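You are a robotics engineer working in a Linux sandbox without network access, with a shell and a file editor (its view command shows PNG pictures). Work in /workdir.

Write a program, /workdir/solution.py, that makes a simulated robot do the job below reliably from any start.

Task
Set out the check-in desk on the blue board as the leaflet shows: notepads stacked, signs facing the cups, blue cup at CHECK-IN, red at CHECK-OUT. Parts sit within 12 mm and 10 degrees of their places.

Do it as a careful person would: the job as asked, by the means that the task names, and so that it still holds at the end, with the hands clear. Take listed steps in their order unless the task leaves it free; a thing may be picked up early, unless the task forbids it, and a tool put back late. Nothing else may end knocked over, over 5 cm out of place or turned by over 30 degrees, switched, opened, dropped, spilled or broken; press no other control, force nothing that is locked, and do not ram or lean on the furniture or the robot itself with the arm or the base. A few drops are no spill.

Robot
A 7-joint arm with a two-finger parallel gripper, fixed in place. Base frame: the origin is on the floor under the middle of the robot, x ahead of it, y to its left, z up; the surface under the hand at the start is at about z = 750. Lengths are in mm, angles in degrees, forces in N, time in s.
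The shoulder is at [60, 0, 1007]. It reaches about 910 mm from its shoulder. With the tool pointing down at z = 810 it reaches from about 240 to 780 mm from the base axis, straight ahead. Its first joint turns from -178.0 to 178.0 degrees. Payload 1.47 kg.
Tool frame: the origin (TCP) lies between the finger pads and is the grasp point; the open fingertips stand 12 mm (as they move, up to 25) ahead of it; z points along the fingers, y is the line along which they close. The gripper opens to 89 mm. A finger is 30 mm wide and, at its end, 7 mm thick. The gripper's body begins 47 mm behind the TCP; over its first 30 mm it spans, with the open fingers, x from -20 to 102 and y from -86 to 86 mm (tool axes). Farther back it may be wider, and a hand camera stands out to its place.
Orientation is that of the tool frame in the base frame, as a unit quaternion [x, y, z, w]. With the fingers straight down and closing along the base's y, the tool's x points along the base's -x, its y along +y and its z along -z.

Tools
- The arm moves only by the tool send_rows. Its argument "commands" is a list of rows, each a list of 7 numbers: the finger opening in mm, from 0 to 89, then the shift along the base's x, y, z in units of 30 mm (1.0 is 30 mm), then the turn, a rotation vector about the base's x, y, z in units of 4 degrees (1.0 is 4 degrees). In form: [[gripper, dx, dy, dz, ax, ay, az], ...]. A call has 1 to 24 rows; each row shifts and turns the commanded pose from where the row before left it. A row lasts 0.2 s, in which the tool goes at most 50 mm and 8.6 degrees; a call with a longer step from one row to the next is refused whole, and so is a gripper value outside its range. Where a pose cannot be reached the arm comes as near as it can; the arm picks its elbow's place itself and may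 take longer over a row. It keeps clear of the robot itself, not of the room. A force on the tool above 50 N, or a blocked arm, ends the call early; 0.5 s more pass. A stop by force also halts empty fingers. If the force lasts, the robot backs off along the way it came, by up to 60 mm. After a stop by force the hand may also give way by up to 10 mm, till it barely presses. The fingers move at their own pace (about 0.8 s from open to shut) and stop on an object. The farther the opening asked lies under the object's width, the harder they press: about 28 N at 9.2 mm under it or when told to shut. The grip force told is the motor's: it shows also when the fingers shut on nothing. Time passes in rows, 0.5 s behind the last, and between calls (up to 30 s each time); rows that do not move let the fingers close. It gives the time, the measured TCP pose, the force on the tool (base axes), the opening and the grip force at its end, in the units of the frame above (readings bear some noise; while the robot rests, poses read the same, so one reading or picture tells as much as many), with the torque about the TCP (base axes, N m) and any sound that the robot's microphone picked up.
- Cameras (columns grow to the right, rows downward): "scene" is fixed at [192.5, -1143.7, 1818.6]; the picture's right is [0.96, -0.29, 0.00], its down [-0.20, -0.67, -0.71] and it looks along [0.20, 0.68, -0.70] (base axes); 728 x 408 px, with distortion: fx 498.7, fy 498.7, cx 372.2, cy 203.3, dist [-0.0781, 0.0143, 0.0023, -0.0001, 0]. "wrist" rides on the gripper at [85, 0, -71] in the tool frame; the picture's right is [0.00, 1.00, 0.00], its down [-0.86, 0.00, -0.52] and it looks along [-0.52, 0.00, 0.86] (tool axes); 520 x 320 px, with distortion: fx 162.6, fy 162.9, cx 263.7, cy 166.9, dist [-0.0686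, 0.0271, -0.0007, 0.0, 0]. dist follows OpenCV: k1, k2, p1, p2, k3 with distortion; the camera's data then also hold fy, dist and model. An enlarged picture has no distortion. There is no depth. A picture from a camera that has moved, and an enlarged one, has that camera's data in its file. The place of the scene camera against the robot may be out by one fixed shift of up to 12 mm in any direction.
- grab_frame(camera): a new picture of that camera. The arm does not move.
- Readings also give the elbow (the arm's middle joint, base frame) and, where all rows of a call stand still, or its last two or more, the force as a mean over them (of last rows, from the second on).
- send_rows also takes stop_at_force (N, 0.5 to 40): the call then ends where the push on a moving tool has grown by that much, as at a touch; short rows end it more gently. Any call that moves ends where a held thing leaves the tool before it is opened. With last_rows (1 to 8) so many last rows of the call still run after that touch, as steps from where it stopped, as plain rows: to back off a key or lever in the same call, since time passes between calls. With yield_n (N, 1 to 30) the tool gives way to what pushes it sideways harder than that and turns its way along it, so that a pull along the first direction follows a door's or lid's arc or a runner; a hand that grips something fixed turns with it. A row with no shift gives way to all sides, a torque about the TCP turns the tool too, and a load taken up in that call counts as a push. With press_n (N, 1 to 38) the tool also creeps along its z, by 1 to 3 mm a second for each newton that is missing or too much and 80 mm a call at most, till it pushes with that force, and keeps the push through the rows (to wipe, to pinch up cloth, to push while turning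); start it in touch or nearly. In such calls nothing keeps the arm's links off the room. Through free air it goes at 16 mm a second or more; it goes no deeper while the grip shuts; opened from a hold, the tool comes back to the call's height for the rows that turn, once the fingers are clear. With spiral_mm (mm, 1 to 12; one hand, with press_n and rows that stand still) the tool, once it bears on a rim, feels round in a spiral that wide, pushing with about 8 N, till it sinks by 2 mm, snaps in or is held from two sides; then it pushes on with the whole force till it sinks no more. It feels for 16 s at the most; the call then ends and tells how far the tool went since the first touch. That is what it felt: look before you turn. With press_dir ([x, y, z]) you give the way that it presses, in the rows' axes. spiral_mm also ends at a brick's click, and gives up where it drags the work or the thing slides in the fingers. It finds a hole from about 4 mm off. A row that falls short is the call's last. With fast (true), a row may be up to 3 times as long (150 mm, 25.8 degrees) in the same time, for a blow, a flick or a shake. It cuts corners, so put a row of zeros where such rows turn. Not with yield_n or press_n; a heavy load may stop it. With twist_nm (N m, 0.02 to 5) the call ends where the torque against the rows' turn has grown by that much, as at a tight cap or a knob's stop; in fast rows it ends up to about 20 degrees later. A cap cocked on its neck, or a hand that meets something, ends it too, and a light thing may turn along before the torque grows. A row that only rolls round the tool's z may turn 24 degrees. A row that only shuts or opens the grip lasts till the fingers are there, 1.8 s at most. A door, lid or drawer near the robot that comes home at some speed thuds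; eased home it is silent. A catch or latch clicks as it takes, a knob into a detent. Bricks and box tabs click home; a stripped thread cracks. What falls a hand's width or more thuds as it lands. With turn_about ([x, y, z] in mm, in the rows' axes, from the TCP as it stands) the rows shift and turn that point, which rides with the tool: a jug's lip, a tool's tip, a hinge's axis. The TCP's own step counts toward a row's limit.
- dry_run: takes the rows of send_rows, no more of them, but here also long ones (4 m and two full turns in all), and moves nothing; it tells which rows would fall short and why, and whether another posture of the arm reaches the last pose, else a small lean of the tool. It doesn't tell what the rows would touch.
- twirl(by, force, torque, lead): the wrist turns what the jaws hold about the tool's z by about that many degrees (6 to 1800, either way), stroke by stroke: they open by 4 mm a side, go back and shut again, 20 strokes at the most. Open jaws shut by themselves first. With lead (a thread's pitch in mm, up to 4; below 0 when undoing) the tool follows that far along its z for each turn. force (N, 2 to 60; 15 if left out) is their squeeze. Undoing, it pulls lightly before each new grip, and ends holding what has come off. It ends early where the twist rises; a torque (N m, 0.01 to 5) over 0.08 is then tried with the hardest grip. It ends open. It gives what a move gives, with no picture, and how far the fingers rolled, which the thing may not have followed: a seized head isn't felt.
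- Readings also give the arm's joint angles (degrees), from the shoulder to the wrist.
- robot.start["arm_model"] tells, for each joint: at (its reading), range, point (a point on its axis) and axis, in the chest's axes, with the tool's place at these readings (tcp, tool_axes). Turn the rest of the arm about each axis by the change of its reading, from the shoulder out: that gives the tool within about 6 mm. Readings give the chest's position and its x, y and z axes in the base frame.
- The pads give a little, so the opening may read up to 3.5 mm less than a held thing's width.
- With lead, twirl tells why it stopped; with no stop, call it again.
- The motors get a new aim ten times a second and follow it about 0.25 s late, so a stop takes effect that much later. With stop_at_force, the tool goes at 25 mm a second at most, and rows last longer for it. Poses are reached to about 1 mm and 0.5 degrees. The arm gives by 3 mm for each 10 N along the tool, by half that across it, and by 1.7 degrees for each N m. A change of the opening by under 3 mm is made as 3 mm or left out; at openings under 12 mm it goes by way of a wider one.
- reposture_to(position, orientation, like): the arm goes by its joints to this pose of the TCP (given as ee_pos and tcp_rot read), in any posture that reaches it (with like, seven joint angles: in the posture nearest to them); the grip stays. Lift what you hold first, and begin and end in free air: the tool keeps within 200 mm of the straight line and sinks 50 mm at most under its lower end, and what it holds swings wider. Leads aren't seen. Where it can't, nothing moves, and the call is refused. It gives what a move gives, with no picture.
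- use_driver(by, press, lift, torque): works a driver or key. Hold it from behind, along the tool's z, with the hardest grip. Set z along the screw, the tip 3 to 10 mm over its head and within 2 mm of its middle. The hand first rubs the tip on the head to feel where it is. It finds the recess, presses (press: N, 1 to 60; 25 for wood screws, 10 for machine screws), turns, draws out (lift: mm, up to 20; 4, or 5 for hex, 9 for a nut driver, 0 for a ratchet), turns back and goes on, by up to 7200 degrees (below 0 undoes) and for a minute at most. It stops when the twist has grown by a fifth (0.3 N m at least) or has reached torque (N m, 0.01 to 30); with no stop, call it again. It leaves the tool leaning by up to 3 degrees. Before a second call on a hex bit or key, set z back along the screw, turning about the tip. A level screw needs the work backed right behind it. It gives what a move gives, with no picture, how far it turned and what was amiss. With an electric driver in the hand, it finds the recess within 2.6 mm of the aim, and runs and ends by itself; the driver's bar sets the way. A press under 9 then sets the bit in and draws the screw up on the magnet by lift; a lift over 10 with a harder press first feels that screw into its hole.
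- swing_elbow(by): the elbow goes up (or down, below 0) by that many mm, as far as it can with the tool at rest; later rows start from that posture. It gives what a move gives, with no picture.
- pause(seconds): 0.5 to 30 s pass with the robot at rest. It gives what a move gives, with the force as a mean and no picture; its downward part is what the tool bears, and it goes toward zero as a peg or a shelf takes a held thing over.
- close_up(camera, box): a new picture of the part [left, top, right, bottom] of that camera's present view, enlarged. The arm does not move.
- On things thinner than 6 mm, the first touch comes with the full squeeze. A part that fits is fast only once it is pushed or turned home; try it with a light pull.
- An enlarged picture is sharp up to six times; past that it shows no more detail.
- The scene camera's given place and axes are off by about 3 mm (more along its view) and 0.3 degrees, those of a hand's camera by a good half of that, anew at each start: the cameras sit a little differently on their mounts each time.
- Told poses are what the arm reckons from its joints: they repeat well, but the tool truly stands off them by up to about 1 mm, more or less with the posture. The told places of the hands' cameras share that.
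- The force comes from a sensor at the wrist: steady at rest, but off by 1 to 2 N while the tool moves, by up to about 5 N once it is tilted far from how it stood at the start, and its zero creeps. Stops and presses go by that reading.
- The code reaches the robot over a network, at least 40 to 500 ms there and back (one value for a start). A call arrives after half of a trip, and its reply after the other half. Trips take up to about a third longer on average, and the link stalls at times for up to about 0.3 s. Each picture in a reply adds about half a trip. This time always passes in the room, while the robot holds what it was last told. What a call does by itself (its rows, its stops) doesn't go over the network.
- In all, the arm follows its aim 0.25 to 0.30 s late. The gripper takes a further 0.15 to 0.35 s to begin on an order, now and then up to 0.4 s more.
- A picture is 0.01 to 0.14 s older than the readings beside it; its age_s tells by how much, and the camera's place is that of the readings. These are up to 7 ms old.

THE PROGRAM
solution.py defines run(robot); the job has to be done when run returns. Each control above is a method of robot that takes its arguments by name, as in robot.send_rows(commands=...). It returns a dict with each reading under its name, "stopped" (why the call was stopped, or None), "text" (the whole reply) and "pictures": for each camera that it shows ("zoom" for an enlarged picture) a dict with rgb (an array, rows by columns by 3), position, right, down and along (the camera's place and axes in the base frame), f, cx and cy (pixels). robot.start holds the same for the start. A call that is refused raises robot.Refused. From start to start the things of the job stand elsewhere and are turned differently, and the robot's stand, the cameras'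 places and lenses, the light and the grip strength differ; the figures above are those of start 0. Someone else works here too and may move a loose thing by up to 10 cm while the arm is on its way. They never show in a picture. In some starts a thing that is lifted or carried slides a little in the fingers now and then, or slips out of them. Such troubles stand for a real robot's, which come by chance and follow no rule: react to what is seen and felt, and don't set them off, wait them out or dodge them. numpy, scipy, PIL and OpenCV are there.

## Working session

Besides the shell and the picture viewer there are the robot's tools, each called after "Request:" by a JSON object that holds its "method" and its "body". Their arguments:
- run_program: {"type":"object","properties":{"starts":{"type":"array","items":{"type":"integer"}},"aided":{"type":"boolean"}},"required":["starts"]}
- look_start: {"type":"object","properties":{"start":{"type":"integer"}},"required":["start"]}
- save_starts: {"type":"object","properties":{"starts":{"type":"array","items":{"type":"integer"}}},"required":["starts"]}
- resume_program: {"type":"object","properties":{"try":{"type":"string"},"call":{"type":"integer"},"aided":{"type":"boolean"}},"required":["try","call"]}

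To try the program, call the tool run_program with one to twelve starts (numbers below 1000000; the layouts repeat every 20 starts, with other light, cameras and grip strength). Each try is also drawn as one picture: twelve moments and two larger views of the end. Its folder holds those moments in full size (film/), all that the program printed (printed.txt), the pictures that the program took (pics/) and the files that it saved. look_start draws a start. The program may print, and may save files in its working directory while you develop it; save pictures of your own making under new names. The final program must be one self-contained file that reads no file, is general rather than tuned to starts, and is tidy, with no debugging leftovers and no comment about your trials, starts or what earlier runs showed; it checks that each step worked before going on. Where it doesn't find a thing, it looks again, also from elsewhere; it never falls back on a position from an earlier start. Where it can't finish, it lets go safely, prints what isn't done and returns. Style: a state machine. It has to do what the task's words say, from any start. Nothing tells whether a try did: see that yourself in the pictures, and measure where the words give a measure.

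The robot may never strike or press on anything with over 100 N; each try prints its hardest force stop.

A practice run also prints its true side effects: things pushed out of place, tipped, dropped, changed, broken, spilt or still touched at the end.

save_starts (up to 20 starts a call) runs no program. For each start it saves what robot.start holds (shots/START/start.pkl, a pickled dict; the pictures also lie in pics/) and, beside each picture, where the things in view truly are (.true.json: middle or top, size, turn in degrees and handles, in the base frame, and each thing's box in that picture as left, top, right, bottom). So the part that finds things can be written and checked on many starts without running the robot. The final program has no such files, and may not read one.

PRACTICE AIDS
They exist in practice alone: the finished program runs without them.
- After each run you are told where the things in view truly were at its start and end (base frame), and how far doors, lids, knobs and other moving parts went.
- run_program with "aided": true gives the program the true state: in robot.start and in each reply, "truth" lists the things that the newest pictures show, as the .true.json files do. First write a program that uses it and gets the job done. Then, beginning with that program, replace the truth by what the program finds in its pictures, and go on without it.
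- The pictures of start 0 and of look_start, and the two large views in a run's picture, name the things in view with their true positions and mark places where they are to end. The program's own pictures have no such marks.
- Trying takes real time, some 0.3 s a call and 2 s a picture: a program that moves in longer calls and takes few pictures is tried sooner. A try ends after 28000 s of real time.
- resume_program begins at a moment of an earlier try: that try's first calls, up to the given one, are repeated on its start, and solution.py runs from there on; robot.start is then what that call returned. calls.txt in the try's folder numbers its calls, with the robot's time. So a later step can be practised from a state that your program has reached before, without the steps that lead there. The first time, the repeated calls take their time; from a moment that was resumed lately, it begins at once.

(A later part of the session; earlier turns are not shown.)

Request:
{"method": "run_program", "body": {"starts": [203,204,205,206,207,208,209,210,211,212,213,214]}}

```text
start 203: the program ran to its end; ended at 746 s after 397 calls; force stops 0; side effects: none; picture: runs/041_start203/film.png
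truly, at the start (base frame, mm): mesh pen pot middle [509.0, -385.0, 800.0], turned -88.0 degrees; whiteboard eraser middle [521.0, 324.0, 769.0], turned -7.0 degrees; yellow notepad middle [336.0, 363.0, 792.0], turned -85.0 degrees; yellow notepad middle [324.0, -467.0, 792.0], turned -97.0 degrees; hand gel middle [727.0, -230.0, 802.0], turned -75.0 degrees; check-in sign middle [696.0, -404.0, 770.0], turned 162.0 degrees; check-out sign middle [733.0, 300.0, 770.0], turned -5.0 degrees; cup holder middle [699.0, 29.0, 765.0], turned -83.0 degrees; blue paper cup middle [712.0, 171.0, 790.0], turned -68.0 degrees; cup holder middle [710.0, -125.0, 765.0], turned -103.0 degrees; red paper cup middle [712.0, 171.0, 798.0], turned -68.0 degrees; left notepad cover middle [336.0, 363.0, 795.0], turned to -0.0 degrees (shut 0.0, open 182.0); notepad rest middle [336.0, 363.0, 770.0], turned -85.0 degrees; desk board middle [445.0, -50.0, 773.0], turned -90.0 degrees; check-out sign face middle [732.0, 282.0, 793.0], turned to -0.9 degrees (shut -55.0, open 60.0); sign rest middle [733.0, 300.0, 760.0], turned 174.0 degrees
truly, at the end (base frame, mm): mesh pen pot middle [561.0, 148.0, 806.0], turned -32.0 degrees; whiteboard eraser middle [561.0, -251.0, 775.0], turned 0.0 degrees; yellow notepad middle [542.0, -52.0, 788.0], turned -90.0 degrees; yellow notepad middle [542.0, -54.0, 782.0], turned -90.0 degrees; hand gel middle [303.0, -52.0, 808.0], turned -8.0 degrees; check-in sign middle [397.0, 99.0, 756.0], turned -90.0 degrees; check-out sign middle [396.0, -199.0, 756.0], turned -91.0 degrees; cup holder middle [304.0, 100.0, 771.0], turned -64.0 degrees; blue paper cup middle [303.0, 99.0, 800.0], turned -58.0 degrees; cup holder middle [306.0, -201.0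, 771.0], turned -131.0 degrees; red paper cup middle [306.0, -200.0, 800.0], turned -118.0 degrees; check-in sign face middle [379.0, 99.0, 779.0], turned to -1.0 degrees (shut -55.0, open 60.0); desk board middle [445.0, -50.0, 773.0], turned -90.0 degrees; notepad rest middle [336.0, 363.0, 770.0], turned -85.0 degrees; left notepad cover middle [542.0, -53.0, 791.0], turned to -0.0 degrees (shut 0.0, open 182.0); right notepad cover middle [542.0, -55.0, 785.0], turned to -0.0 degrees (shut 0.0, open 182.0)
truly, parts that move: left notepad cover turns from 0 (shut) to 182 (open) degrees: -0 at the start, -0 to -0 on the way, -0 at the end; check-out sign face turns from -55 (shut) to 60 (open) degrees: -0.9 at the start, -2.3 to 5.6 on the way, -0.9 at the end; right notepad cover turns from 0 (shut) to 182 (open) degrees: -0 at the start, -0 to -0 on the way, -0 at the end; check-in sign face turns from -55 (shut) to 60 (open) degrees: -0.9 at the start, -2.4 to 5.2 on the way, -1 at the end
The desk is set out.

start 204: the program ran to its end; ended at 720 s after 433 calls; force stops 0; side effects: none; picture: runs/041_start204/film.png
truly, at the start (base frame, mm): mesh pen pot middle [500.0, -442.0, 800.0], turned -91.0 degrees; whiteboard eraser middle [534.0, 281.0, 769.0], turned -9.0 degrees; yellow notepad middle [321.0, 322.0, 792.0], turned -80.0 degrees; yellow notepad middle [334.0, -516.0, 792.0], turned -85.0 degrees; hand gel middle [710.0, -273.0, 802.0], turned -77.0 degrees; check-in sign middle [710.0, -464.0, 770.0], turned -165.0 degrees; check-out sign middle [743.0, 235.0, 770.0], turned -2.0 degrees; cup holder middle [715.0, -4.0, 765.0], turned -126.0 degrees; blue paper cup middle [719.0, 101.0, 790.0], turned -81.0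 degrees; cup holder middle [743.0, -175.0, 765.0], turned -99.0 degrees; red paper cup middle [719.0, 101.0, 798.0], turned -81.0 degrees; desk board middle [445.0, -100.0, 773.0], turned -90.0 degrees; check-out sign face middle [743.0, 217.0, 793.0], turned to -0.9 degrees (shut -55.0, open 60.0)
truly, at the end (base frame, mm): mesh pen pot middle [557.0, 100.0, 806.0], turned -36.0 degrees; whiteboard eraser middle [559.0, -299.0, 775.0], turned 0.0 degrees; yellow notepad middle [542.0, -98.0, 788.0], turned -90.0 degrees; yellow notepad middle [542.0, -102.0, 782.0], turned -90.0 degrees; hand gel middle [305.0, -101.0, 808.0], turned -137.0 degrees; check-in sign middle [393.0, 52.0, 756.0], turned -90.0 degrees; check-out sign middle [396.0, -249.0, 756.0], turned -90.0 degrees; cup holder middle [305.0, 51.0, 771.0], turned -145.0 degrees; blue paper cup middle [305.0, 52.0, 800.0], turned -81.0 degrees; cup holder middle [304.0, -249.0, 771.0], turned -131.0 degrees; red paper cup middle [304.0, -248.0, 800.0], turned -140.0 degrees; check-in sign face middle [375.0, 53.0, 780.0], turned to -0.4 degrees (shut -55.0, open 60.0); notepad rest middle [321.0, 322.0, 770.0], turned -80.0 degrees; desk board middle [445.0, -100.0, 773.0], turned -90.0 degrees; left notepad cover middle [542.0, -99.0, 791.0], turned to -0.0 degrees (shut 0.0, open 182.0); check-out sign face middle [378.0, -249.0, 779.0], turned to -1.2 degrees (shut -55.0, open 60.0)
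truly, parts that move: check-out sign face turns from -55 (shut) to 60 (open) degrees: -0.9 at the start, -2.4 to 5.1 on the way, -1.2 at the end; left notepad cover turns from 0 (shut) to 182 (open) degrees: -0 at the start, -0 to -0 on the way, -0 at the end; right notepad cover turns from 0 (shut) to 182 (open) degrees: -0 at the start, -0 to -0 on the way, -0 at the end; check-in sign face turns from -55 (shut) to 60 (open) degrees: -0.9 at the start, -2.2 to 5.8 on the way, -0.4 at the end
take: the pen pot has moved
The desk is set out.

start 205: the program ran to its end; ended at 676 s after 398 calls; force stops 0; side effects: none; picture: runs/041_start205/film.png
truly, at the start (base frame, mm): mesh pen pot middle [528.0, -432.0, 800.0], turned -90.0 degrees; whiteboard eraser middle [517.0, 266.0, 769.0], turned 28.0 degrees; yellow notepad middle [336.0, 346.0, 792.0], turned -92.0 degrees; yellow notepad middle [343.0, -504.0, 792.0], turned -96.0 degrees; hand gel middle [714.0, -275.0, 802.0], turned -108.0 degrees; check-in sign middle [710.0, -453.0, 770.0], turned 161.0 degrees; check-out sign middle [742.0, 240.0, 770.0], turned -5.0 degrees; cup holder middle [703.0, -52.0, 765.0], turned -83.0 degrees; blue paper cup middle [737.0, 113.0, 790.0], turned -78.0 degrees; cup holder middle [734.0, -156.0, 765.0], turned -69.0 degrees; red paper cup middle [737.0, 113.0, 798.0], turned -78.0 degrees; desk board middle [445.0, -100.0, 773.0], turned -90.0 degrees; check-out sign face middle [741.0, 222.0, 793.0], turned to -0.9 degrees (shut -55.0, open 60.0); desk leaflet middle [898.0, -96.0, 883.0], turned -88.0 degrees; sign rest middle [742.0, 240.0, 760.0], turned 174.0 degrees
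truly, at the end (base frame, mm): mesh pen pot middle [559.0, 101.0, 806.0], turned -37.0 degrees; whiteboard eraser middle [560.0, -300.0, 775.0], turned 0.0 degrees; yellow notepad middle [542.0, -96.0, 788.0], turned -90.0 degrees; yellow notepad middle [542.0, -101.0, 782.0], turned -90.0 degrees; hand gel middle [304.0, -100.0, 808.0], turned -138.0 degrees; check-in sign middle [396.0, 50.0, 756.0], turned -89.0 degrees; check-out sign middle [393.0, -250.0, 756.0], turned -88.0 degrees; cup holder middle [305.0, 50.0, 771.0], turned -66.0 degrees; blue paper cup middle [305.0, 51.0, 800.0], turned -134.0 degrees; cup holder middle [305.0, -248.0, 771.0], turned -73.0 degrees; red paper cup middle [305.0, -247.0, 800.0], turned 169.0 degrees; check-in sign face middle [378.0, 50.0, 779.0], turned to -1.1 degrees (shut -55.0, open 60.0); notepad rest middle [336.0, 346.0, 770.0], turned -92.0 degrees; desk board middle [445.0, -100.0, 773.0], turned -90.0 degrees; left notepad cover middle [542.0, -97.0, 791.0], turned to -0.0 degrees (shut 0.0, open 182.0); check-out sign face middle [374.0, -251.0, 780.0], turned to 0.1 degrees (shut -55.0, open 60.0)
truly, parts that move: check-out sign face turns from -55 (shut) to 60 (open) degrees: -0.9 at the start, -1.6 to 6.3 on the way, 0.1 at the end; left notepad cover turns from 0 (shut) to 182 (open) degrees: -0 at the start, -0 to -0 on the way, -0 at the end; right notepad cover turns from 0 (shut) to 182 (open) degrees: -0 at the start, -0 to -0 on the way, -0 at the end; check-in sign face turns from -55 (shut) to 60 (open) degrees: -0.9 at the start, -2.3 to 5.1 on the way, -1.1 at the end
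The desk is set out.

start 206: the program ran to its end; ended at 633 s after 425 calls; force stops 0; side effects: none; picture: runs/041_start206/film.png
truly, at the start (base frame, mm): mesh pen pot middle [536.0, -436.0, 800.0], turned -93.0 degrees; whiteboard eraser middle [517.0, 251.0, 769.0], turned 26.0 degrees; yellow notepad middle [325.0, 293.0, 792.0], turned -90.0 degrees; yellow notepad middle [326.0, -509.0, 792.0], turned -80.0 degrees; hand gel middle [703.0, -293.0, 802.0], turned -95.0 degrees; check-in sign middle [732.0, -449.0, 770.0], turned 172.0 degrees; check-out sign middle [727.0, 244.0, 770.0], turned 1.0 degrees; cup holder middle [715.0, -7.0, 765.0], turned -55.0 degrees; blue paper cup middle [705.0, 112.0, 790.0], turned -90.0 degrees; cup holder middle [731.0, -145.0, 765.0], turned -88.0 degrees; red paper cup middle [705.0, 112.0, 798.0], turned -90.0 degrees; left notepad cover middle [325.0, 292.0, 795.0], turned to -0.0 degrees (shut 0.0, open 182.0); notepad rest middle [325.0, 293.0, 770.0], turned -90.0 degrees
truly, at the end (base frame, mm): mesh pen pot middle [559.0, 97.0, 806.0], turned -40.0 degrees; whiteboard eraser middle [561.0, -302.0, 775.0], turned 0.0 degrees; yellow notepad middle [542.0, -98.0, 788.0], turned -90.0 degrees; yellow notepad middle [542.0, -104.0, 782.0], turned -90.0 degrees; hand gel middle [305.0, -101.0, 808.0], turned -123.0 degrees; check-in sign middle [396.0, 48.0, 756.0], turned -90.0 degrees; check-out sign middle [395.0, -250.0, 756.0], turned -91.0 degrees; cup holder middle [305.0, 49.0, 771.0], turned -25.0 degrees; blue paper cup middle [305.0, 48.0, 800.0], turned -87.0 degrees; cup holder middle [303.0, -252.0, 771.0], turned -121.0 degrees; red paper cup middle [303.0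, -253.0, 800.0], turned -143.0 degrees; check-in sign face middle [378.0, 48.0, 779.0], turned to -1.1 degrees (shut -55.0, open 60.0); notepad rest middle [325.0, 293.0, 770.0], turned -90.0 degrees; desk board middle [445.0, -100.0, 773.0], turned -90.0 degrees; left notepad cover middle [542.0, -99.0, 791.0], turned to -0.0 degrees (shut 0.0, open 182.0); right notepad cover middle [542.0, -104.0, 785.0], turned to -0.0 degrees (shut 0.0, open 182.0)
truly, parts that move: left notepad cover turns from 0 (shut) to 182 (open) degrees: -0 at the start, -0 to -0 on the way, -0 at the end; right notepad cover turns from 0 (shut) to 182 (open) degrees: -0 at the start, -0 to -0 on the way, -0 at the end; check-out sign face turns from -55 (shut) to 60 (open) degrees: -0.9 at the start, -2.8 to 5.1 on the way, -1.2 at the end; check-in sign face turns from -55 (shut) to 60 (open) degrees: -0.9 at the start, -2.4 to 5.3 on the way, -1.1 at the end
take: stopped in row 6: the force on the tool changed by as much as was asked; the commanded pose now lies on the row's line, as far along as the tool got
The desk is set out.

start 207: the program ran to its end; ended at 647 s after 429 calls; force stops 0; side effects: none; picture: runs/041_start207/film.png
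truly, at the start (base frame, mm): mesh pen pot middle [525.0, -460.0, 800.0], turned -90.0 degrees; whiteboard eraser middle [522.0, 280.0, 769.0], turned -9.0 degrees; yellow notepad middle [338.0, 297.0, 792.0], turned -90.0 degrees; yellow notepad middle [337.0, -525.0, 792.0], turned -113.0 degrees; hand gel middle [740.0, -256.0, 802.0], turned -109.0 degrees; check-in sign middle [703.0, -451.0, 770.0], turned -169.0 degrees; check-out sign middle [731.0, 262.0, 770.0], turned 5.0 degrees; cup holder middle [737.0, -34.0, 765.0], turned -89.0 degrees; blue paper cup middle [727.0, 90.0, 790.0], turned -88.0 degrees; cup holder middle [716.0, -154.0, 765.0], turned -92.0 degrees; red paper cup middle [727.0, 90.0, 798.0], turned -88.0 degrees; desk board middle [445.0, -100.0, 773.0], turned -90.0 degrees; right notepad cover middle [336.0, -526.0, 795.0], turned to -0.0 degrees (shut 0.0, open 182.0); check-in sign face middle [700.0, -434.0, 793.0], turned to -0.9 degrees (shut -55.0, open 60.0); notepad rest middle [337.0, -525.0, 770.0], turned -113.0 degrees; sign rest middle [703.0, -451.0, 760.0], turned 11.0 degrees
truly, at the end (base frame, mm): mesh pen pot middle [559.0, 99.0, 806.0], turned -33.0 degrees; whiteboard eraser middle [562.0, -302.0, 775.0], turned 0.0 degrees; yellow notepad middle [542.0, -98.0, 788.0], turned -90.0 degrees; yellow notepad middle [542.0, -99.0, 782.0], turned -90.0 degrees; hand gel middle [305.0, -99.0, 808.0], turned -171.0 degrees; check-in sign middle [395.0, 50.0, 756.0], turned -90.0 degrees; check-out sign middle [395.0, -251.0, 756.0], turned -91.0 degrees; cup holder middle [303.0, 51.0, 771.0], turned -75.0 degrees; blue paper cup middle [304.0, 51.0, 800.0], turned -82.0 degrees; cup holder middle [304.0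, -251.0, 771.0], turned -125.0 degrees; red paper cup middle [305.0, -251.0, 800.0], turned -140.0 degrees; check-in sign face middle [377.0, 50.0, 779.0], turned to -0.9 degrees (shut -55.0, open 60.0); notepad rest middle [338.0, 297.0, 770.0], turned -90.0 degrees; desk board middle [445.0, -100.0, 773.0], turned -90.0 degrees; left notepad cover middle [542.0, -99.0, 791.0], turned to -0.0 degrees (shut 0.0, open 182.0); check-out sign face middle [377.0, -250.0, 779.0], turned to -1.1 degrees (shut -55.0, open 60.0)
truly, parts that move: right notepad cover turns from 0 (shut) to 182 (open) degrees: -0 at the start, -0 to -0 on the way, -0 at the end; check-in sign face turns from -55 (shut) to 60 (open) degrees: -0.9 at the start, -2.4 to 5.3 on the way, -0.9 at the end; left notepad cover turns from 0 (shut) to 182 (open) degrees: -0 at the start, -0 to -0 on the way, -0 at the end; check-out sign face turns from -55 (shut) to 60 (open) degrees: -0.9 at the start, -23.1 to 5.2 on the way, -1.1 at the end
take: stopped in row 7: the force on the tool changed by as much as was asked; the commanded pose now lies on the row's line, as far along as the tool got
The desk is set out.

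start 208: the program ran to its end; ended at 637 s after 400 calls; force stops 0; side effects: none; picture: runs/041_start208/film.png
truly, at the start (base frame, mm): mesh pen pot middle [523.0, -462.0, 800.0], turned -85.0 degrees; whiteboard eraser middle [514.0, 264.0, 769.0], turned 21.0 degrees; yellow notepad middle [329.0, 347.0, 792.0], turned -93.0 degrees; yellow notepad middle [348.0, -519.0, 792.0], turned -82.0 degrees; hand gel middle [742.0, -259.0, 802.0], turned -85.0 degrees; check-in sign middle [697.0, -458.0, 770.0], turned -168.0 degrees; check-out sign middle [737.0, 235.0, 770.0], turned 9.0 degrees; cup holder middle [731.0, -58.0, 765.0], turned -91.0 degrees; blue paper cup middle [724.0, 75.0, 790.0], turned -95.0 degrees; cup holder middle [722.0, -179.0, 765.0], turned -107.0 degrees; red paper cup middle [724.0, 75.0, 798.0], turned -95.0 degrees; desk board middle [445.0, -100.0, 773.0], turned -90.0 degrees; right notepad cover middle [348.0, -520.0, 795.0], turned to -0.0 degrees (shut 0.0, open 182.0); check-in sign face middle [694.0, -440.0, 793.0], turned to -0.9 degrees (shut -55.0, open 60.0); notepad rest middle [348.0, -519.0, 770.0], turned -82.0 degrees; sign rest middle [697.0, -458.0, 760.0], turned 12.0 degrees
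truly, at the end (base frame, mm): mesh pen pot middle [557.0, 98.0, 806.0], turned -28.0 degrees; whiteboard eraser middle [559.0, -300.0, 775.0], turned 0.0 degrees; yellow notepad middle [542.0, -102.0, 788.0], turned -90.0 degrees; yellow notepad middle [542.0, -99.0, 782.0], turned -90.0 degrees; hand gel middle [304.0, -101.0, 808.0], turned -147.0 degrees; check-in sign middle [395.0, 51.0, 756.0], turned -90.0 degrees; check-out sign middle [396.0, -252.0, 756.0], turned -91.0 degrees; cup holder middle [306.0, 49.0, 771.0], turned -75.0 degrees; blue paper cup middle [306.0, 48.0, 800.0], turned -91.0 degrees; cup holder middle [304.0, -253.0, 771.0], turned -109.0 degrees; red paper cup middle [303.0, -253.0, 800.0], turned -149.0 degrees; check-in sign face middle [377.0, 51.0, 779.0], turned to -1.1 degrees (shut -55.0, open 60.0); notepad rest middle [329.0, 347.0, 770.0], turned -93.0 degrees; desk board middle [445.0, -100.0, 773.0], turned -90.0 degrees; left notepad cover middle [542.0, -102.0, 791.0], turned to -0.0 degrees (shut 0.0, open 182.0); right notepad cover middle [542.0, -99.0, 785.0], turned to -0.0 degrees (shut 0.0, open 182.0)
truly, parts that move: right notepad cover turns from 0 (shut) to 182 (open) degrees: -0 at the start, -0 to -0 on the way, -0 at the end; check-in sign face turns from -55 (shut) to 60 (open) degrees: -0.9 at the start, -2.5 to 5.2 on the way, -1.1 at the end; left notepad cover turns from 0 (shut) to 182 (open) degrees: -0 at the start, -0 to -0 on the way, -0 at the end; check-out sign face turns from -55 (shut) to 60 (open) degrees: -0.9 at the start, -2.3 to 5 on the way, -1.2 at the end
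The desk is set out.

start 209: the program ran to its end; ended at 659 s after 410 calls; force stops 0; side effects: none; picture: runs/041_start209/film.png
truly, at the start (base frame, mm): mesh pen pot middle [535.0, -443.0, 800.0], turned -91.0 degrees; whiteboard eraser middle [531.0, 278.0, 769.0], turned -6.0 degrees; yellow notepad middle [335.0, 323.0, 792.0], turned -82.0 degrees; yellow notepad middle [324.0, -528.0, 792.0], turned -81.0 degrees; hand gel middle [700.0, -295.0, 802.0], turned -107.0 degrees; check-in sign middle [712.0, -463.0, 770.0], turned 161.0 degrees; check-out sign middle [738.0, 222.0, 770.0], turned 1.0 degrees; cup holder middle [713.0, -19.0, 765.0], turned -73.0 degrees; blue paper cup middle [714.0, 111.0, 790.0], turned -96.0 degrees; cup holder middle [717.0, -170.0, 765.0], turned -87.0 degrees; red paper cup middle [714.0, 111.0, 798.0], turned -96.0 degrees; desk board middle [445.0, -100.0, 773.0], turned -90.0 degrees
truly, at the end (base frame, mm): mesh pen pot middle [561.0, 97.0, 806.0], turned -39.0 degrees; whiteboard eraser middle [561.0, -300.0, 775.0], turned 0.0 degrees; yellow notepad middle [542.0, -98.0, 788.0], turned -90.0 degrees; yellow notepad middle [542.0, -93.0, 782.0], turned -90.0 degrees; hand gel middle [304.0, -100.0, 808.0], turned -168.0 degrees; check-in sign middle [396.0, 50.0, 756.0], turned -89.0 degrees; check-out sign middle [395.0, -250.0, 756.0], turned -90.0 degrees; cup holder middle [305.0, 51.0, 771.0], turned -64.0 degrees; blue paper cup middle [304.0, 50.0, 800.0], turned -92.0 degrees; cup holder middle [305.0, -250.0, 771.0], turned -115.0 degrees; red paper cup middle [305.0, -250.0, 800.0], turned -146.0 degrees; check-in sign face middle [378.0, 49.0, 779.0], turned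 to -0.8 degrees (shut -55.0, open 60.0); notepad rest middle [335.0, 323.0, 770.0], turned -82.0 degrees; desk board middle [445.0, -100.0, 773.0], turned -90.0 degrees; left notepad cover middle [542.0, -99.0, 791.0], turned to -0.0 degrees (shut 0.0, open 182.0); right notepad cover middle [542.0, -94.0, 785.0], turned to -0.0 degrees (shut 0.0, open 182.0)
truly, parts that move: left notepad cover turns from 0 (shut) to 182 (open) degrees: -0 at the start, -0 to -0 on the way, -0 at the end; right notepad cover turns from 0 (shut) to 182 (open) degrees: -0 at the start, -0 to -0 on the way, -0 at the end; check-out sign face turns from -55 (shut) to 60 (open) degrees: -0.9 at the start, -2.8 to 5 on the way, -1.2 at the end; check-in sign face turns from -55 (shut) to 60 (open) degrees: -0.9 at the start, -2.1 to 5.1 on the way, -0.8 at the end
carry: stopped in row 18: the held thing left the tool; the commanded pose is now the measured one
The desk is set out.

start 210: the program ran to its end; ended at 686 s after 441 calls; force stops 0; side effects: none; picture: runs/041_start210/film.png
truly, at the start (base frame, mm): mesh pen pot middle [520.0, -445.0, 800.0], turned -91.0 degrees; whiteboard eraser middle [525.0, 262.0, 769.0], turned -1.0 degrees; yellow notepad middle [327.0, 338.0, 792.0], turned -89.0 degrees; yellow notepad middle [366.0, -539.0, 792.0], turned -93.0 degrees; hand gel middle [731.0, -261.0, 802.0], turned -84.0 degrees; check-in sign middle [695.0, -456.0, 770.0], turned 159.0 degrees; check-out sign middle [720.0, 231.0, 770.0], turned 1.0 degrees; cup holder middle [723.0, -60.0, 765.0], turned -112.0 degrees; blue paper cup middle [725.0, 73.0, 790.0], turned -115.0 degrees; cup holder middle [743.0, -165.0, 765.0], turned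 -89.0 degrees; red paper cup middle [725.0, 73.0, 798.0], turned -115.0 degrees; left notepad cover middle [327.0, 337.0, 795.0], turned to -0.0 degrees (shut 0.0, open 182.0); notepad rest middle [327.0, 338.0, 770.0], turned -89.0 degrees; desk board middle [445.0, -100.0, 773.0], turned -90.0 degrees; check-out sign face middle [720.0, 213.0, 793.0], turned to -0.9 degrees (shut -55.0, open 60.0); sign rest middle [720.0, 231.0, 760.0], turned 180.0 degrees
truly, at the end (base frame, mm): mesh pen pot middle [560.0, 101.0, 806.0], turned -35.0 degrees; whiteboard eraser middle [560.0, -302.0, 775.0], turned 0.0 degrees; yellow notepad middle [542.0, -102.0, 788.0], turned -90.0 degrees; yellow notepad middle [542.0, -104.0, 782.0], turned -90.0 degrees; hand gel middle [304.0, -101.0, 808.0], turned -24.0 degrees; check-in sign middle [395.0, 50.0, 756.0], turned -91.0 degrees; check-out sign middle [393.0, -249.0, 756.0], turned -93.0 degrees; cup holder middle [306.0, 50.0, 771.0], turned -95.0 degrees; blue paper cup middle [306.0, 49.0, 800.0], turned -110.0 degrees; cup holder middle [304.0, -252.0, 771.0], turned -91.0 degrees; red paper cup middle [304.0, -251.0, 800.0], turned -167.0 degrees; check-in sign face middle [377.0, 50.0, 779.0], turned to -0.6 degrees (shut -55.0, open 60.0); notepad rest middle [327.0, 338.0, 770.0], turned -89.0 degrees; desk board middle [445.0, -100.0, 773.0], turned -90.0 degrees; left notepad cover middle [542.0, -102.0, 791.0], turned to -0.0 degrees (shut 0.0, open 182.0); right notepad cover middle [542.0, -105.0, 785.0], turned to -0.0 degrees (shut 0.0, open 182.0)
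truly, parts that move: left notepad cover turns from 0 (shut) to 182 (open) degrees: -0 at the start, -0 to -0 on the way, -0 at the end; check-out sign face turns from -55 (shut) to 60 (open) degrees: -0.9 at the start, -16.3 to 6.6 on the way, 0.7 at the end; right notepad cover turns from 0 (shut) to 182 (open) degrees: -0 at the start, -0 to -0 on the way, -0 at the end; check-in sign face turns from -55 (shut) to 60 (open) degrees: -0.9 at the start, -1.8 to 6 on the way, -0.6 at the end
carry: stopped in row 4: the held thing left the tool; the commanded pose is now the measured one
The desk is set out.

start 211: the program ran to its end; ended at 753 s after 487 calls; force stops 0; side effects: none; picture: runs/041_start211/film.png
truly, at the start (base frame, mm): mesh pen pot middle [511.0, -355.0, 800.0], turned -95.0 degrees; whiteboard eraser middle [530.0, 370.0, 769.0], turned 0.0 degrees; yellow notepad middle [350.0, 400.0, 792.0], turned -88.0 degrees; yellow notepad middle [320.0, -447.0, 792.0], turned -96.0 degrees; hand gel middle [704.0, -185.0, 802.0], turned -98.0 degrees; check-in sign middle [725.0, -341.0, 770.0], turned 178.0 degrees; check-out sign middle [721.0, 354.0, 770.0], turned -3.0 degrees; cup holder middle [701.0, 56.0, 765.0], turned -99.0 degrees; blue paper cup middle [716.0, 210.0, 790.0], turned -107.0 degrees; cup holder middle [721.0, -60.0, 765.0], turned -101.0 degrees; red paper cup middle [716.0, 210.0, 798.0], turned -107.0 degrees; left notepad cover middle [350.0, 399.0, 795.0], turned to -0.0 degrees (shut 0.0, open 182.0); notepad rest middle [350.0, 400.0, 770.0], turned -88.0 degrees; check-out sign face middle [720.0, 336.0, 793.0], turned to -0.9 degrees (shut -55.0, open 60.0); desk board middle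 [445.0, 0.0, 773.0], turned -90.0 degrees; sign rest middle [721.0, 354.0, 760.0], turned 176.0 degrees
truly, at the end (base frame, mm): mesh pen pot middle [560.0, 198.0, 806.0], turned -34.0 degrees; whiteboard eraser middle [561.0, -201.0, 775.0], turned 0.0 degrees; yellow notepad middle [543.0, -2.0, 788.0], turned -90.0 degrees; yellow notepad middle [543.0, -1.0, 782.0], turned -90.0 degrees; hand gel middle [305.0, 0.0, 808.0], turned -82.0 degrees; check-in sign middle [394.0, 149.0, 756.0], turned -89.0 degrees; check-out sign middle [394.0, -149.0, 756.0], turned -90.0 degrees; cup holder middle [306.0, 150.0, 771.0], turned -73.0 degrees; blue paper cup middle [306.0, 151.0, 800.0], turned -26.0 degrees; cup holder middle [305.0, -150.0, 771.0], turned -97.0 degrees; red paper cup middle [304.0, -150.0, 800.0], turned -90.0 degrees; check-in sign face middle [376.0, 149.0, 779.0], turned to -0.6 degrees (shut -55.0, open 60.0); desk board middle [445.0, 0.0, 773.0], turned -90.0 degrees; left notepad cover middle [543.0, -3.0, 791.0], turned to -0.0 degrees (shut 0.0, open 182.0); check-out sign face middle [376.0, -149.0, 779.0], turned to -1.0 degrees (shut -55.0, open 60.0); notepad rest middle [350.0, 400.0, 770.0], turned -88.0 degrees
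truly, parts that move: left notepad cover turns from 0 (shut) to 182 (open) degrees: -0 at the start, -0 to -0 on the way, -0 at the end; check-out sign face turns from -55 (shut) to 60 (open) degrees: -0.9 at the start, -2.4 to 5.3 on the way, -1 at the end; right notepad cover turns from 0 (shut) to 182 (open) degrees: -0 at the start, -0 to -0 on the way, -0 at the end; check-in sign face turns from -55 (shut) to 60 (open) degrees: -0.9 at the start, -2.4 to 5.3 on the way, -0.6 at the end
carry: stopped in row 9: the held thing left the tool; the commanded pose is now the measured one
carry: stopped in row 10: the held thing left the tool; the commanded pose is now the measured one
The desk is set out.

start 212: the program ran to its end; ended at 600 s after 399 calls; force stops 0; side effects: none; picture: runs/041_start212/film.png
truly, at the start (base frame, mm): mesh pen pot middle [497.0, -548.0, 800.0], turned -91.0 degrees; whiteboard eraser middle [523.0, 154.0, 769.0], turned 11.0 degrees; yellow notepad middle [340.0, 229.0, 792.0], turned -87.0 degrees; yellow notepad middle [342.0, -604.0, 792.0], turned -88.0 degrees; hand gel middle [738.0, -390.0, 802.0], turned -68.0 degrees; check-in sign middle [717.0, -565.0, 770.0], turned -176.0 degrees; check-out sign middle [718.0, 153.0, 770.0], turned -3.0 degrees; cup holder middle [728.0, -147.0, 765.0], turned -110.0 degrees; blue paper cup middle [735.0, -26.0, 790.0], turned -96.0 degrees; cup holder middle [740.0, -255.0, 765.0], turned -109.0 degrees; red paper cup middle [735.0, -26.0, 798.0], turned -96.0 degrees; left notepad cover middle [340.0, 229.0, 795.0], turned to -0.0 degrees (shut 0.0, open 182.0); check-out sign face middle [716.0, 135.0, 793.0], turned to -0.9 degrees (shut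 -55.0, open 60.0); desk board middle [445.0, -200.0, 773.0], turned -90.0 degrees; sign rest middle [718.0, 153.0, 760.0], turned 176.0 degrees
truly, at the end (base frame, mm): mesh pen pot middle [560.0, 0.0, 806.0], turned -40.0 degrees; whiteboard eraser middle [562.0, -400.0, 775.0], turned -1.0 degrees; yellow notepad middle [542.0, -200.0, 788.0], turned -90.0 degrees; yellow notepad middle [542.0, -200.0, 782.0], turned -90.0 degrees; hand gel middle [305.0, -199.0, 808.0], turned -18.0 degrees; check-in sign middle [397.0, -46.0, 756.0], turned -91.0 degrees; check-out sign middle [394.0, -349.0, 756.0], turned -90.0 degrees; cup holder middle [305.0, -50.0, 771.0], turned -79.0 degrees; blue paper cup middle [305.0, -50.0, 800.0], turned -166.0 degrees; cup holder middle [305.0, -350.0, 771.0], turned -114.0 degrees; red paper cup middle [305.0, -349.0, 800.0], turned 151.0 degrees; notepad rest middle [340.0, 229.0, 770.0], turned -87.0 degrees; check-in sign face middle [379.0, -46.0, 779.0], turned to -1.1 degrees (shut -55.0, open 60.0); desk board middle [445.0, -200.0, 773.0], turned -90.0 degrees; left notepad cover middle [542.0, -201.0, 791.0], turned to -0.0 degrees (shut 0.0, open 182.0)
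truly, parts that move: left notepad cover turns from 0 (shut) to 182 (open) degrees: -0 at the start, -0 to -0 on the way, -0 at the end; check-out sign face turns from -55 (shut) to 60 (open) degrees: -0.9 at the start, -13.4 to 5.2 on the way, -1.2 at the end; right notepad cover turns from 0 (shut) to 182 (open) degrees: -0 at the start, -0 to -0 on the way, -0 at the end; check-in sign face turns from -55 (shut) to 60 (open) degrees: -0.9 at the start, -2.8 to 5.3 on the way, -1.1 at the end
The desk is set out.

start 213: the program ran to its end; ended at 734 s after 438 calls; force stops 0; side effects: none; picture: runs/041_start213/film.png
truly, at the start (base frame, mm): mesh pen pot middle [509.0, -480.0, 800.0], turned -94.0 degrees; whiteboard eraser middle [528.0, 272.0, 769.0], turned -12.0 degrees; yellow notepad middle [327.0, 309.0, 792.0], turned -79.0 degrees; yellow notepad middle [340.0, -535.0, 792.0], turned -89.0 degrees; hand gel middle [722.0, -283.0, 802.0], turned -84.0 degrees; check-in sign middle [711.0, -463.0, 770.0], turned 156.0 degrees; check-out sign middle [732.0, 240.0, 770.0], turned 7.0 degrees; cup holder middle [714.0, -56.0, 765.0], turned -84.0 degrees; blue paper cup middle [711.0, 103.0, 790.0], turned -88.0 degrees; cup holder middle [705.0, -179.0, 765.0], turned -68.0 degrees; red paper cup middle [711.0, 103.0, 798.0], turned -88.0 degrees; left notepad cover middle [327.0, 308.0, 795.0], turned to -0.0 degrees (shut 0.0, open 182.0); notepad rest middle [327.0, 309.0, 770.0], turned -79.0 degrees; check-out sign face middle [734.0, 222.0, 793.0], turned to -0.9 degrees (shut -55.0, open 60.0); sign rest middle [732.0, 240.0, 760.0], turned -174.0 degrees
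truly, at the end (base frame, mm): mesh pen pot middle [558.0, 99.0, 806.0], turned -35.0 degrees; whiteboard eraser middle [560.0, -301.0, 775.0], turned 0.0 degrees; yellow notepad middle [543.0, -99.0, 788.0], turned -90.0 degrees; yellow notepad middle [543.0, -102.0, 782.0], turned -90.0 degrees; hand gel middle [304.0, -101.0, 808.0], turned -113.0 degrees; check-in sign middle [396.0, 52.0, 756.0], turned -89.0 degrees; check-out sign middle [396.0, -250.0, 756.0], turned -90.0 degrees; cup holder middle [304.0, 49.0, 771.0], turned -67.0 degrees; blue paper cup middle [303.0, 50.0, 800.0], turned -85.0 degrees; cup holder middle [305.0, -251.0, 771.0], turned -98.0 degrees; red paper cup middle [304.0, -251.0, 800.0], turned -141.0 degrees; check-in sign face middle [378.0, 52.0, 779.0], turned to -0.9 degrees (shut -55.0, open 60.0); notepad rest middle [327.0, 309.0, 770.0], turned -79.0 degrees; desk board middle [445.0, -100.0, 773.0], turned -90.0 degrees; left notepad cover middle [543.0, -100.0, 791.0], turned to -0.0 degrees (shut 0.0, open 182.0); right notepad cover middle [543.0, -103.0, 785.0], turned to -0.0 degrees (shut 0.0, open 182.0)
truly, parts that move: left notepad cover turns from 0 (shut) to 182 (open) degrees: -0 at the start, -0 to -0 on the way, -0 at the end; check-out sign face turns from -55 (shut) to 60 (open) degrees: -0.9 at the start, -2.2 to 5.1 on the way, -0.9 at the end; right notepad cover turns from 0 (shut) to 182 (open) degrees: -0 at the start, -0 to -0 on the way, -0 at the end; check-in sign face turns from -55 (shut) to 60 (open) degrees: -0.9 at the start, -2.6 to 5.1 on the way, -0.9 at the end
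carry: stopped in row 1: the held thing left the tool; the commanded pose is now the measured one
The desk is set out.

start 214: the program ran to its end; ended at 708 s after 432 calls; force stops 0; side effects: none; picture: runs/041_start214/film.png
truly, at the start (base frame, mm): mesh pen pot middle [553.0, -374.0, 800.0], turned -102.0 degrees; whiteboard eraser middle [513.0, 380.0, 769.0], turned 0.0 degrees; yellow notepad middle [323.0, 401.0, 792.0], turned -87.0 degrees; yellow notepad middle [357.0, -417.0, 792.0], turned -92.0 degrees; hand gel middle [729.0, -179.0, 802.0], turned -64.0 degrees; check-in sign middle [736.0, -361.0, 770.0], turned 163.0 degrees; check-out sign middle [716.0, 338.0, 770.0], turned -3.0 degrees; cup holder middle [711.0, 82.0, 765.0], turned -106.0 degrees; blue paper cup middle [714.0, 179.0, 790.0], turned -71.0 degrees; cup holder middle [721.0, -52.0, 765.0], turned -107.0 degrees; red paper cup middle [714.0, 179.0, 798.0], turned -71.0 degrees; desk board middle [445.0, 0.0, 773.0], turned -90.0 degrees; left notepad cover middle [323.0, 400.0, 795.0], turned to -0.0 degrees (shut 0.0, open 182.0)
truly, at the end (base frame, mm): mesh pen pot middle [560.0, 204.0, 806.0], turned -42.0 degrees; whiteboard eraser middle [562.0, -198.0, 775.0], turned 0.0 degrees; yellow notepad middle [543.0, 3.0, 782.0], turned -90.0 degrees; yellow notepad middle [543.0, -1.0, 788.0], turned -90.0 degrees; hand gel middle [304.0, 1.0, 808.0], turned -109.0 degrees; check-in sign middle [397.0, 149.0, 756.0], turned -89.0 degrees; check-out sign middle [397.0, -147.0, 756.0], turned -91.0 degrees; cup holder middle [306.0, -150.0, 771.0], turned -144.0 degrees; blue paper cup middle [304.0, 150.0, 800.0], turned -26.0 degrees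; cup holder middle [305.0, 151.0, 771.0], turned -102.0 degrees; red paper cup middle [306.0, -149.0, 800.0], turned -88.0 degrees; check-in sign face middle [379.0, 149.0, 779.0], turned to -1.1 degrees (shut -55.0, open 60.0); desk board middle [445.0, 0.0, 773.0], turned -90.0 degrees; right notepad cover middle [543.0, -1.0, 791.0], turned to -0.0 degrees (shut 0.0, open 182.0); left notepad cover middle [543.0, 2.0, 785.0], turned to -0.0 degrees (shut 0.0, open 182.0); check-out sign face middle [379.0, -147.0, 779.0], turned to -0.8 degrees (shut -55.0, open 60.0)
truly, parts that move: left notepad cover turns from 0 (shut) to 182 (open) degrees: -0 at the start, -0 to -0 on the way, -0 at the end; right notepad cover turns from 0 (shut) to 182 (open) degrees: -0 at the start, -0 to -0 on the way, -0 at the end; check-in sign face turns from -55 (shut) to 60 (open) degrees: -0.9 at the start, -2.3 to 5.2 on the way, -1.1 at the end; check-out sign face turns from -55 (shut) to 60 (open) degrees: -0.9 at the start, -2.5 to 5.3 on the way, -0.8 at the end
take: the upper notepad has moved
The desk is set out.
```

View /workdir/runs/041_start211/film.png

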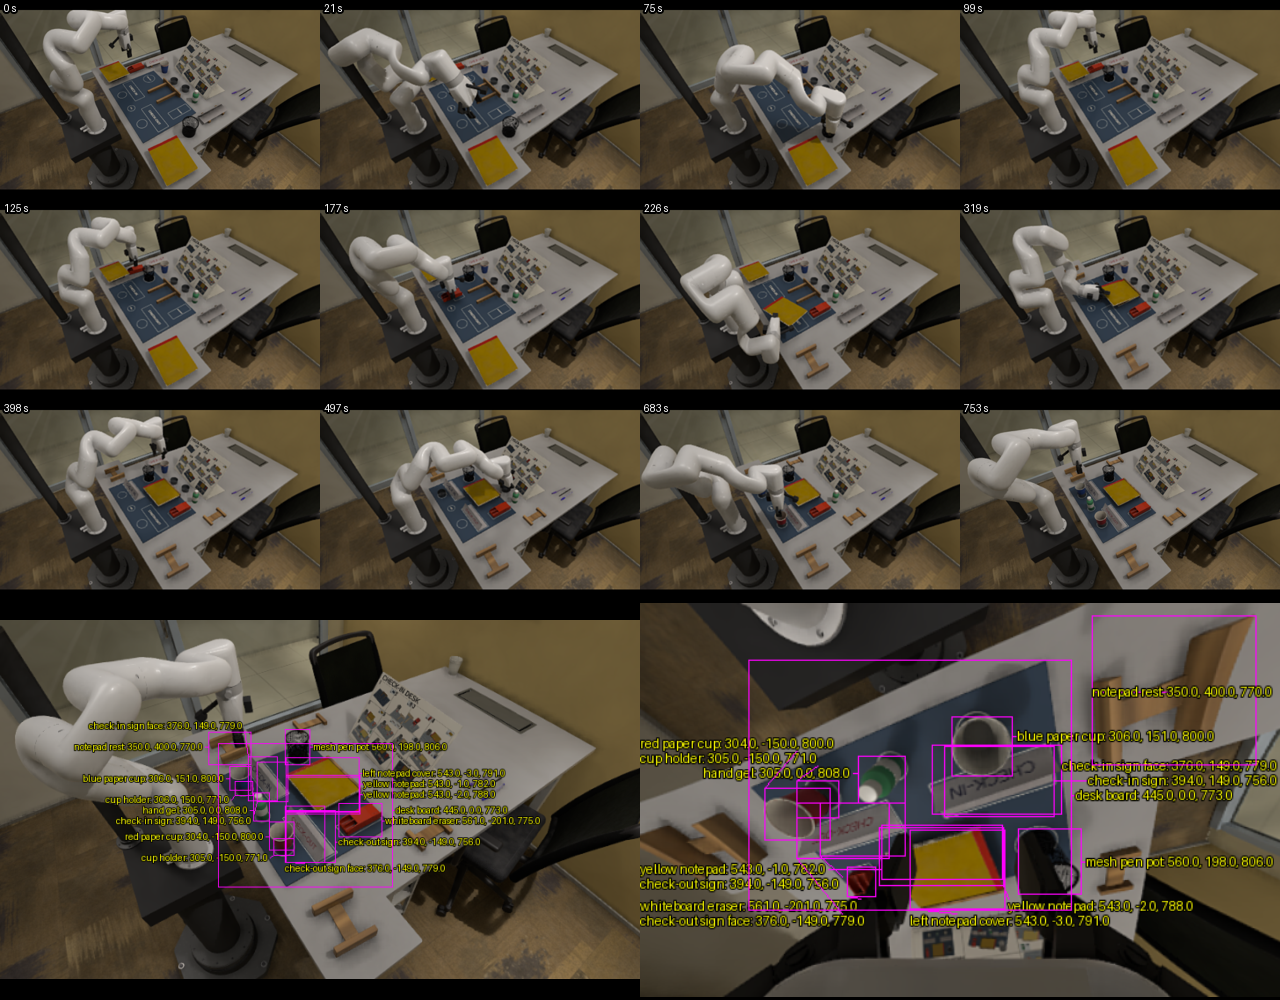

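```bash
cd /workdir; cp solution.py old/final_1745.py; ls runs/041_start207; sed -n 1,5p runs/041_start207/calls.txt | cut -c1-200; grep -n -i 'stop' runs/041_start207/calls.txt | cut -c1-220 | head -30
```

```text
calls.txt
film
film.png
pics
printed.txt
solution.py
1 1.9 s reposture_to
2 3.9 s reposture_to
3 5.8 s reposture_to
4 7.7 s reposture_to
5 9.6 s reposture_to
```

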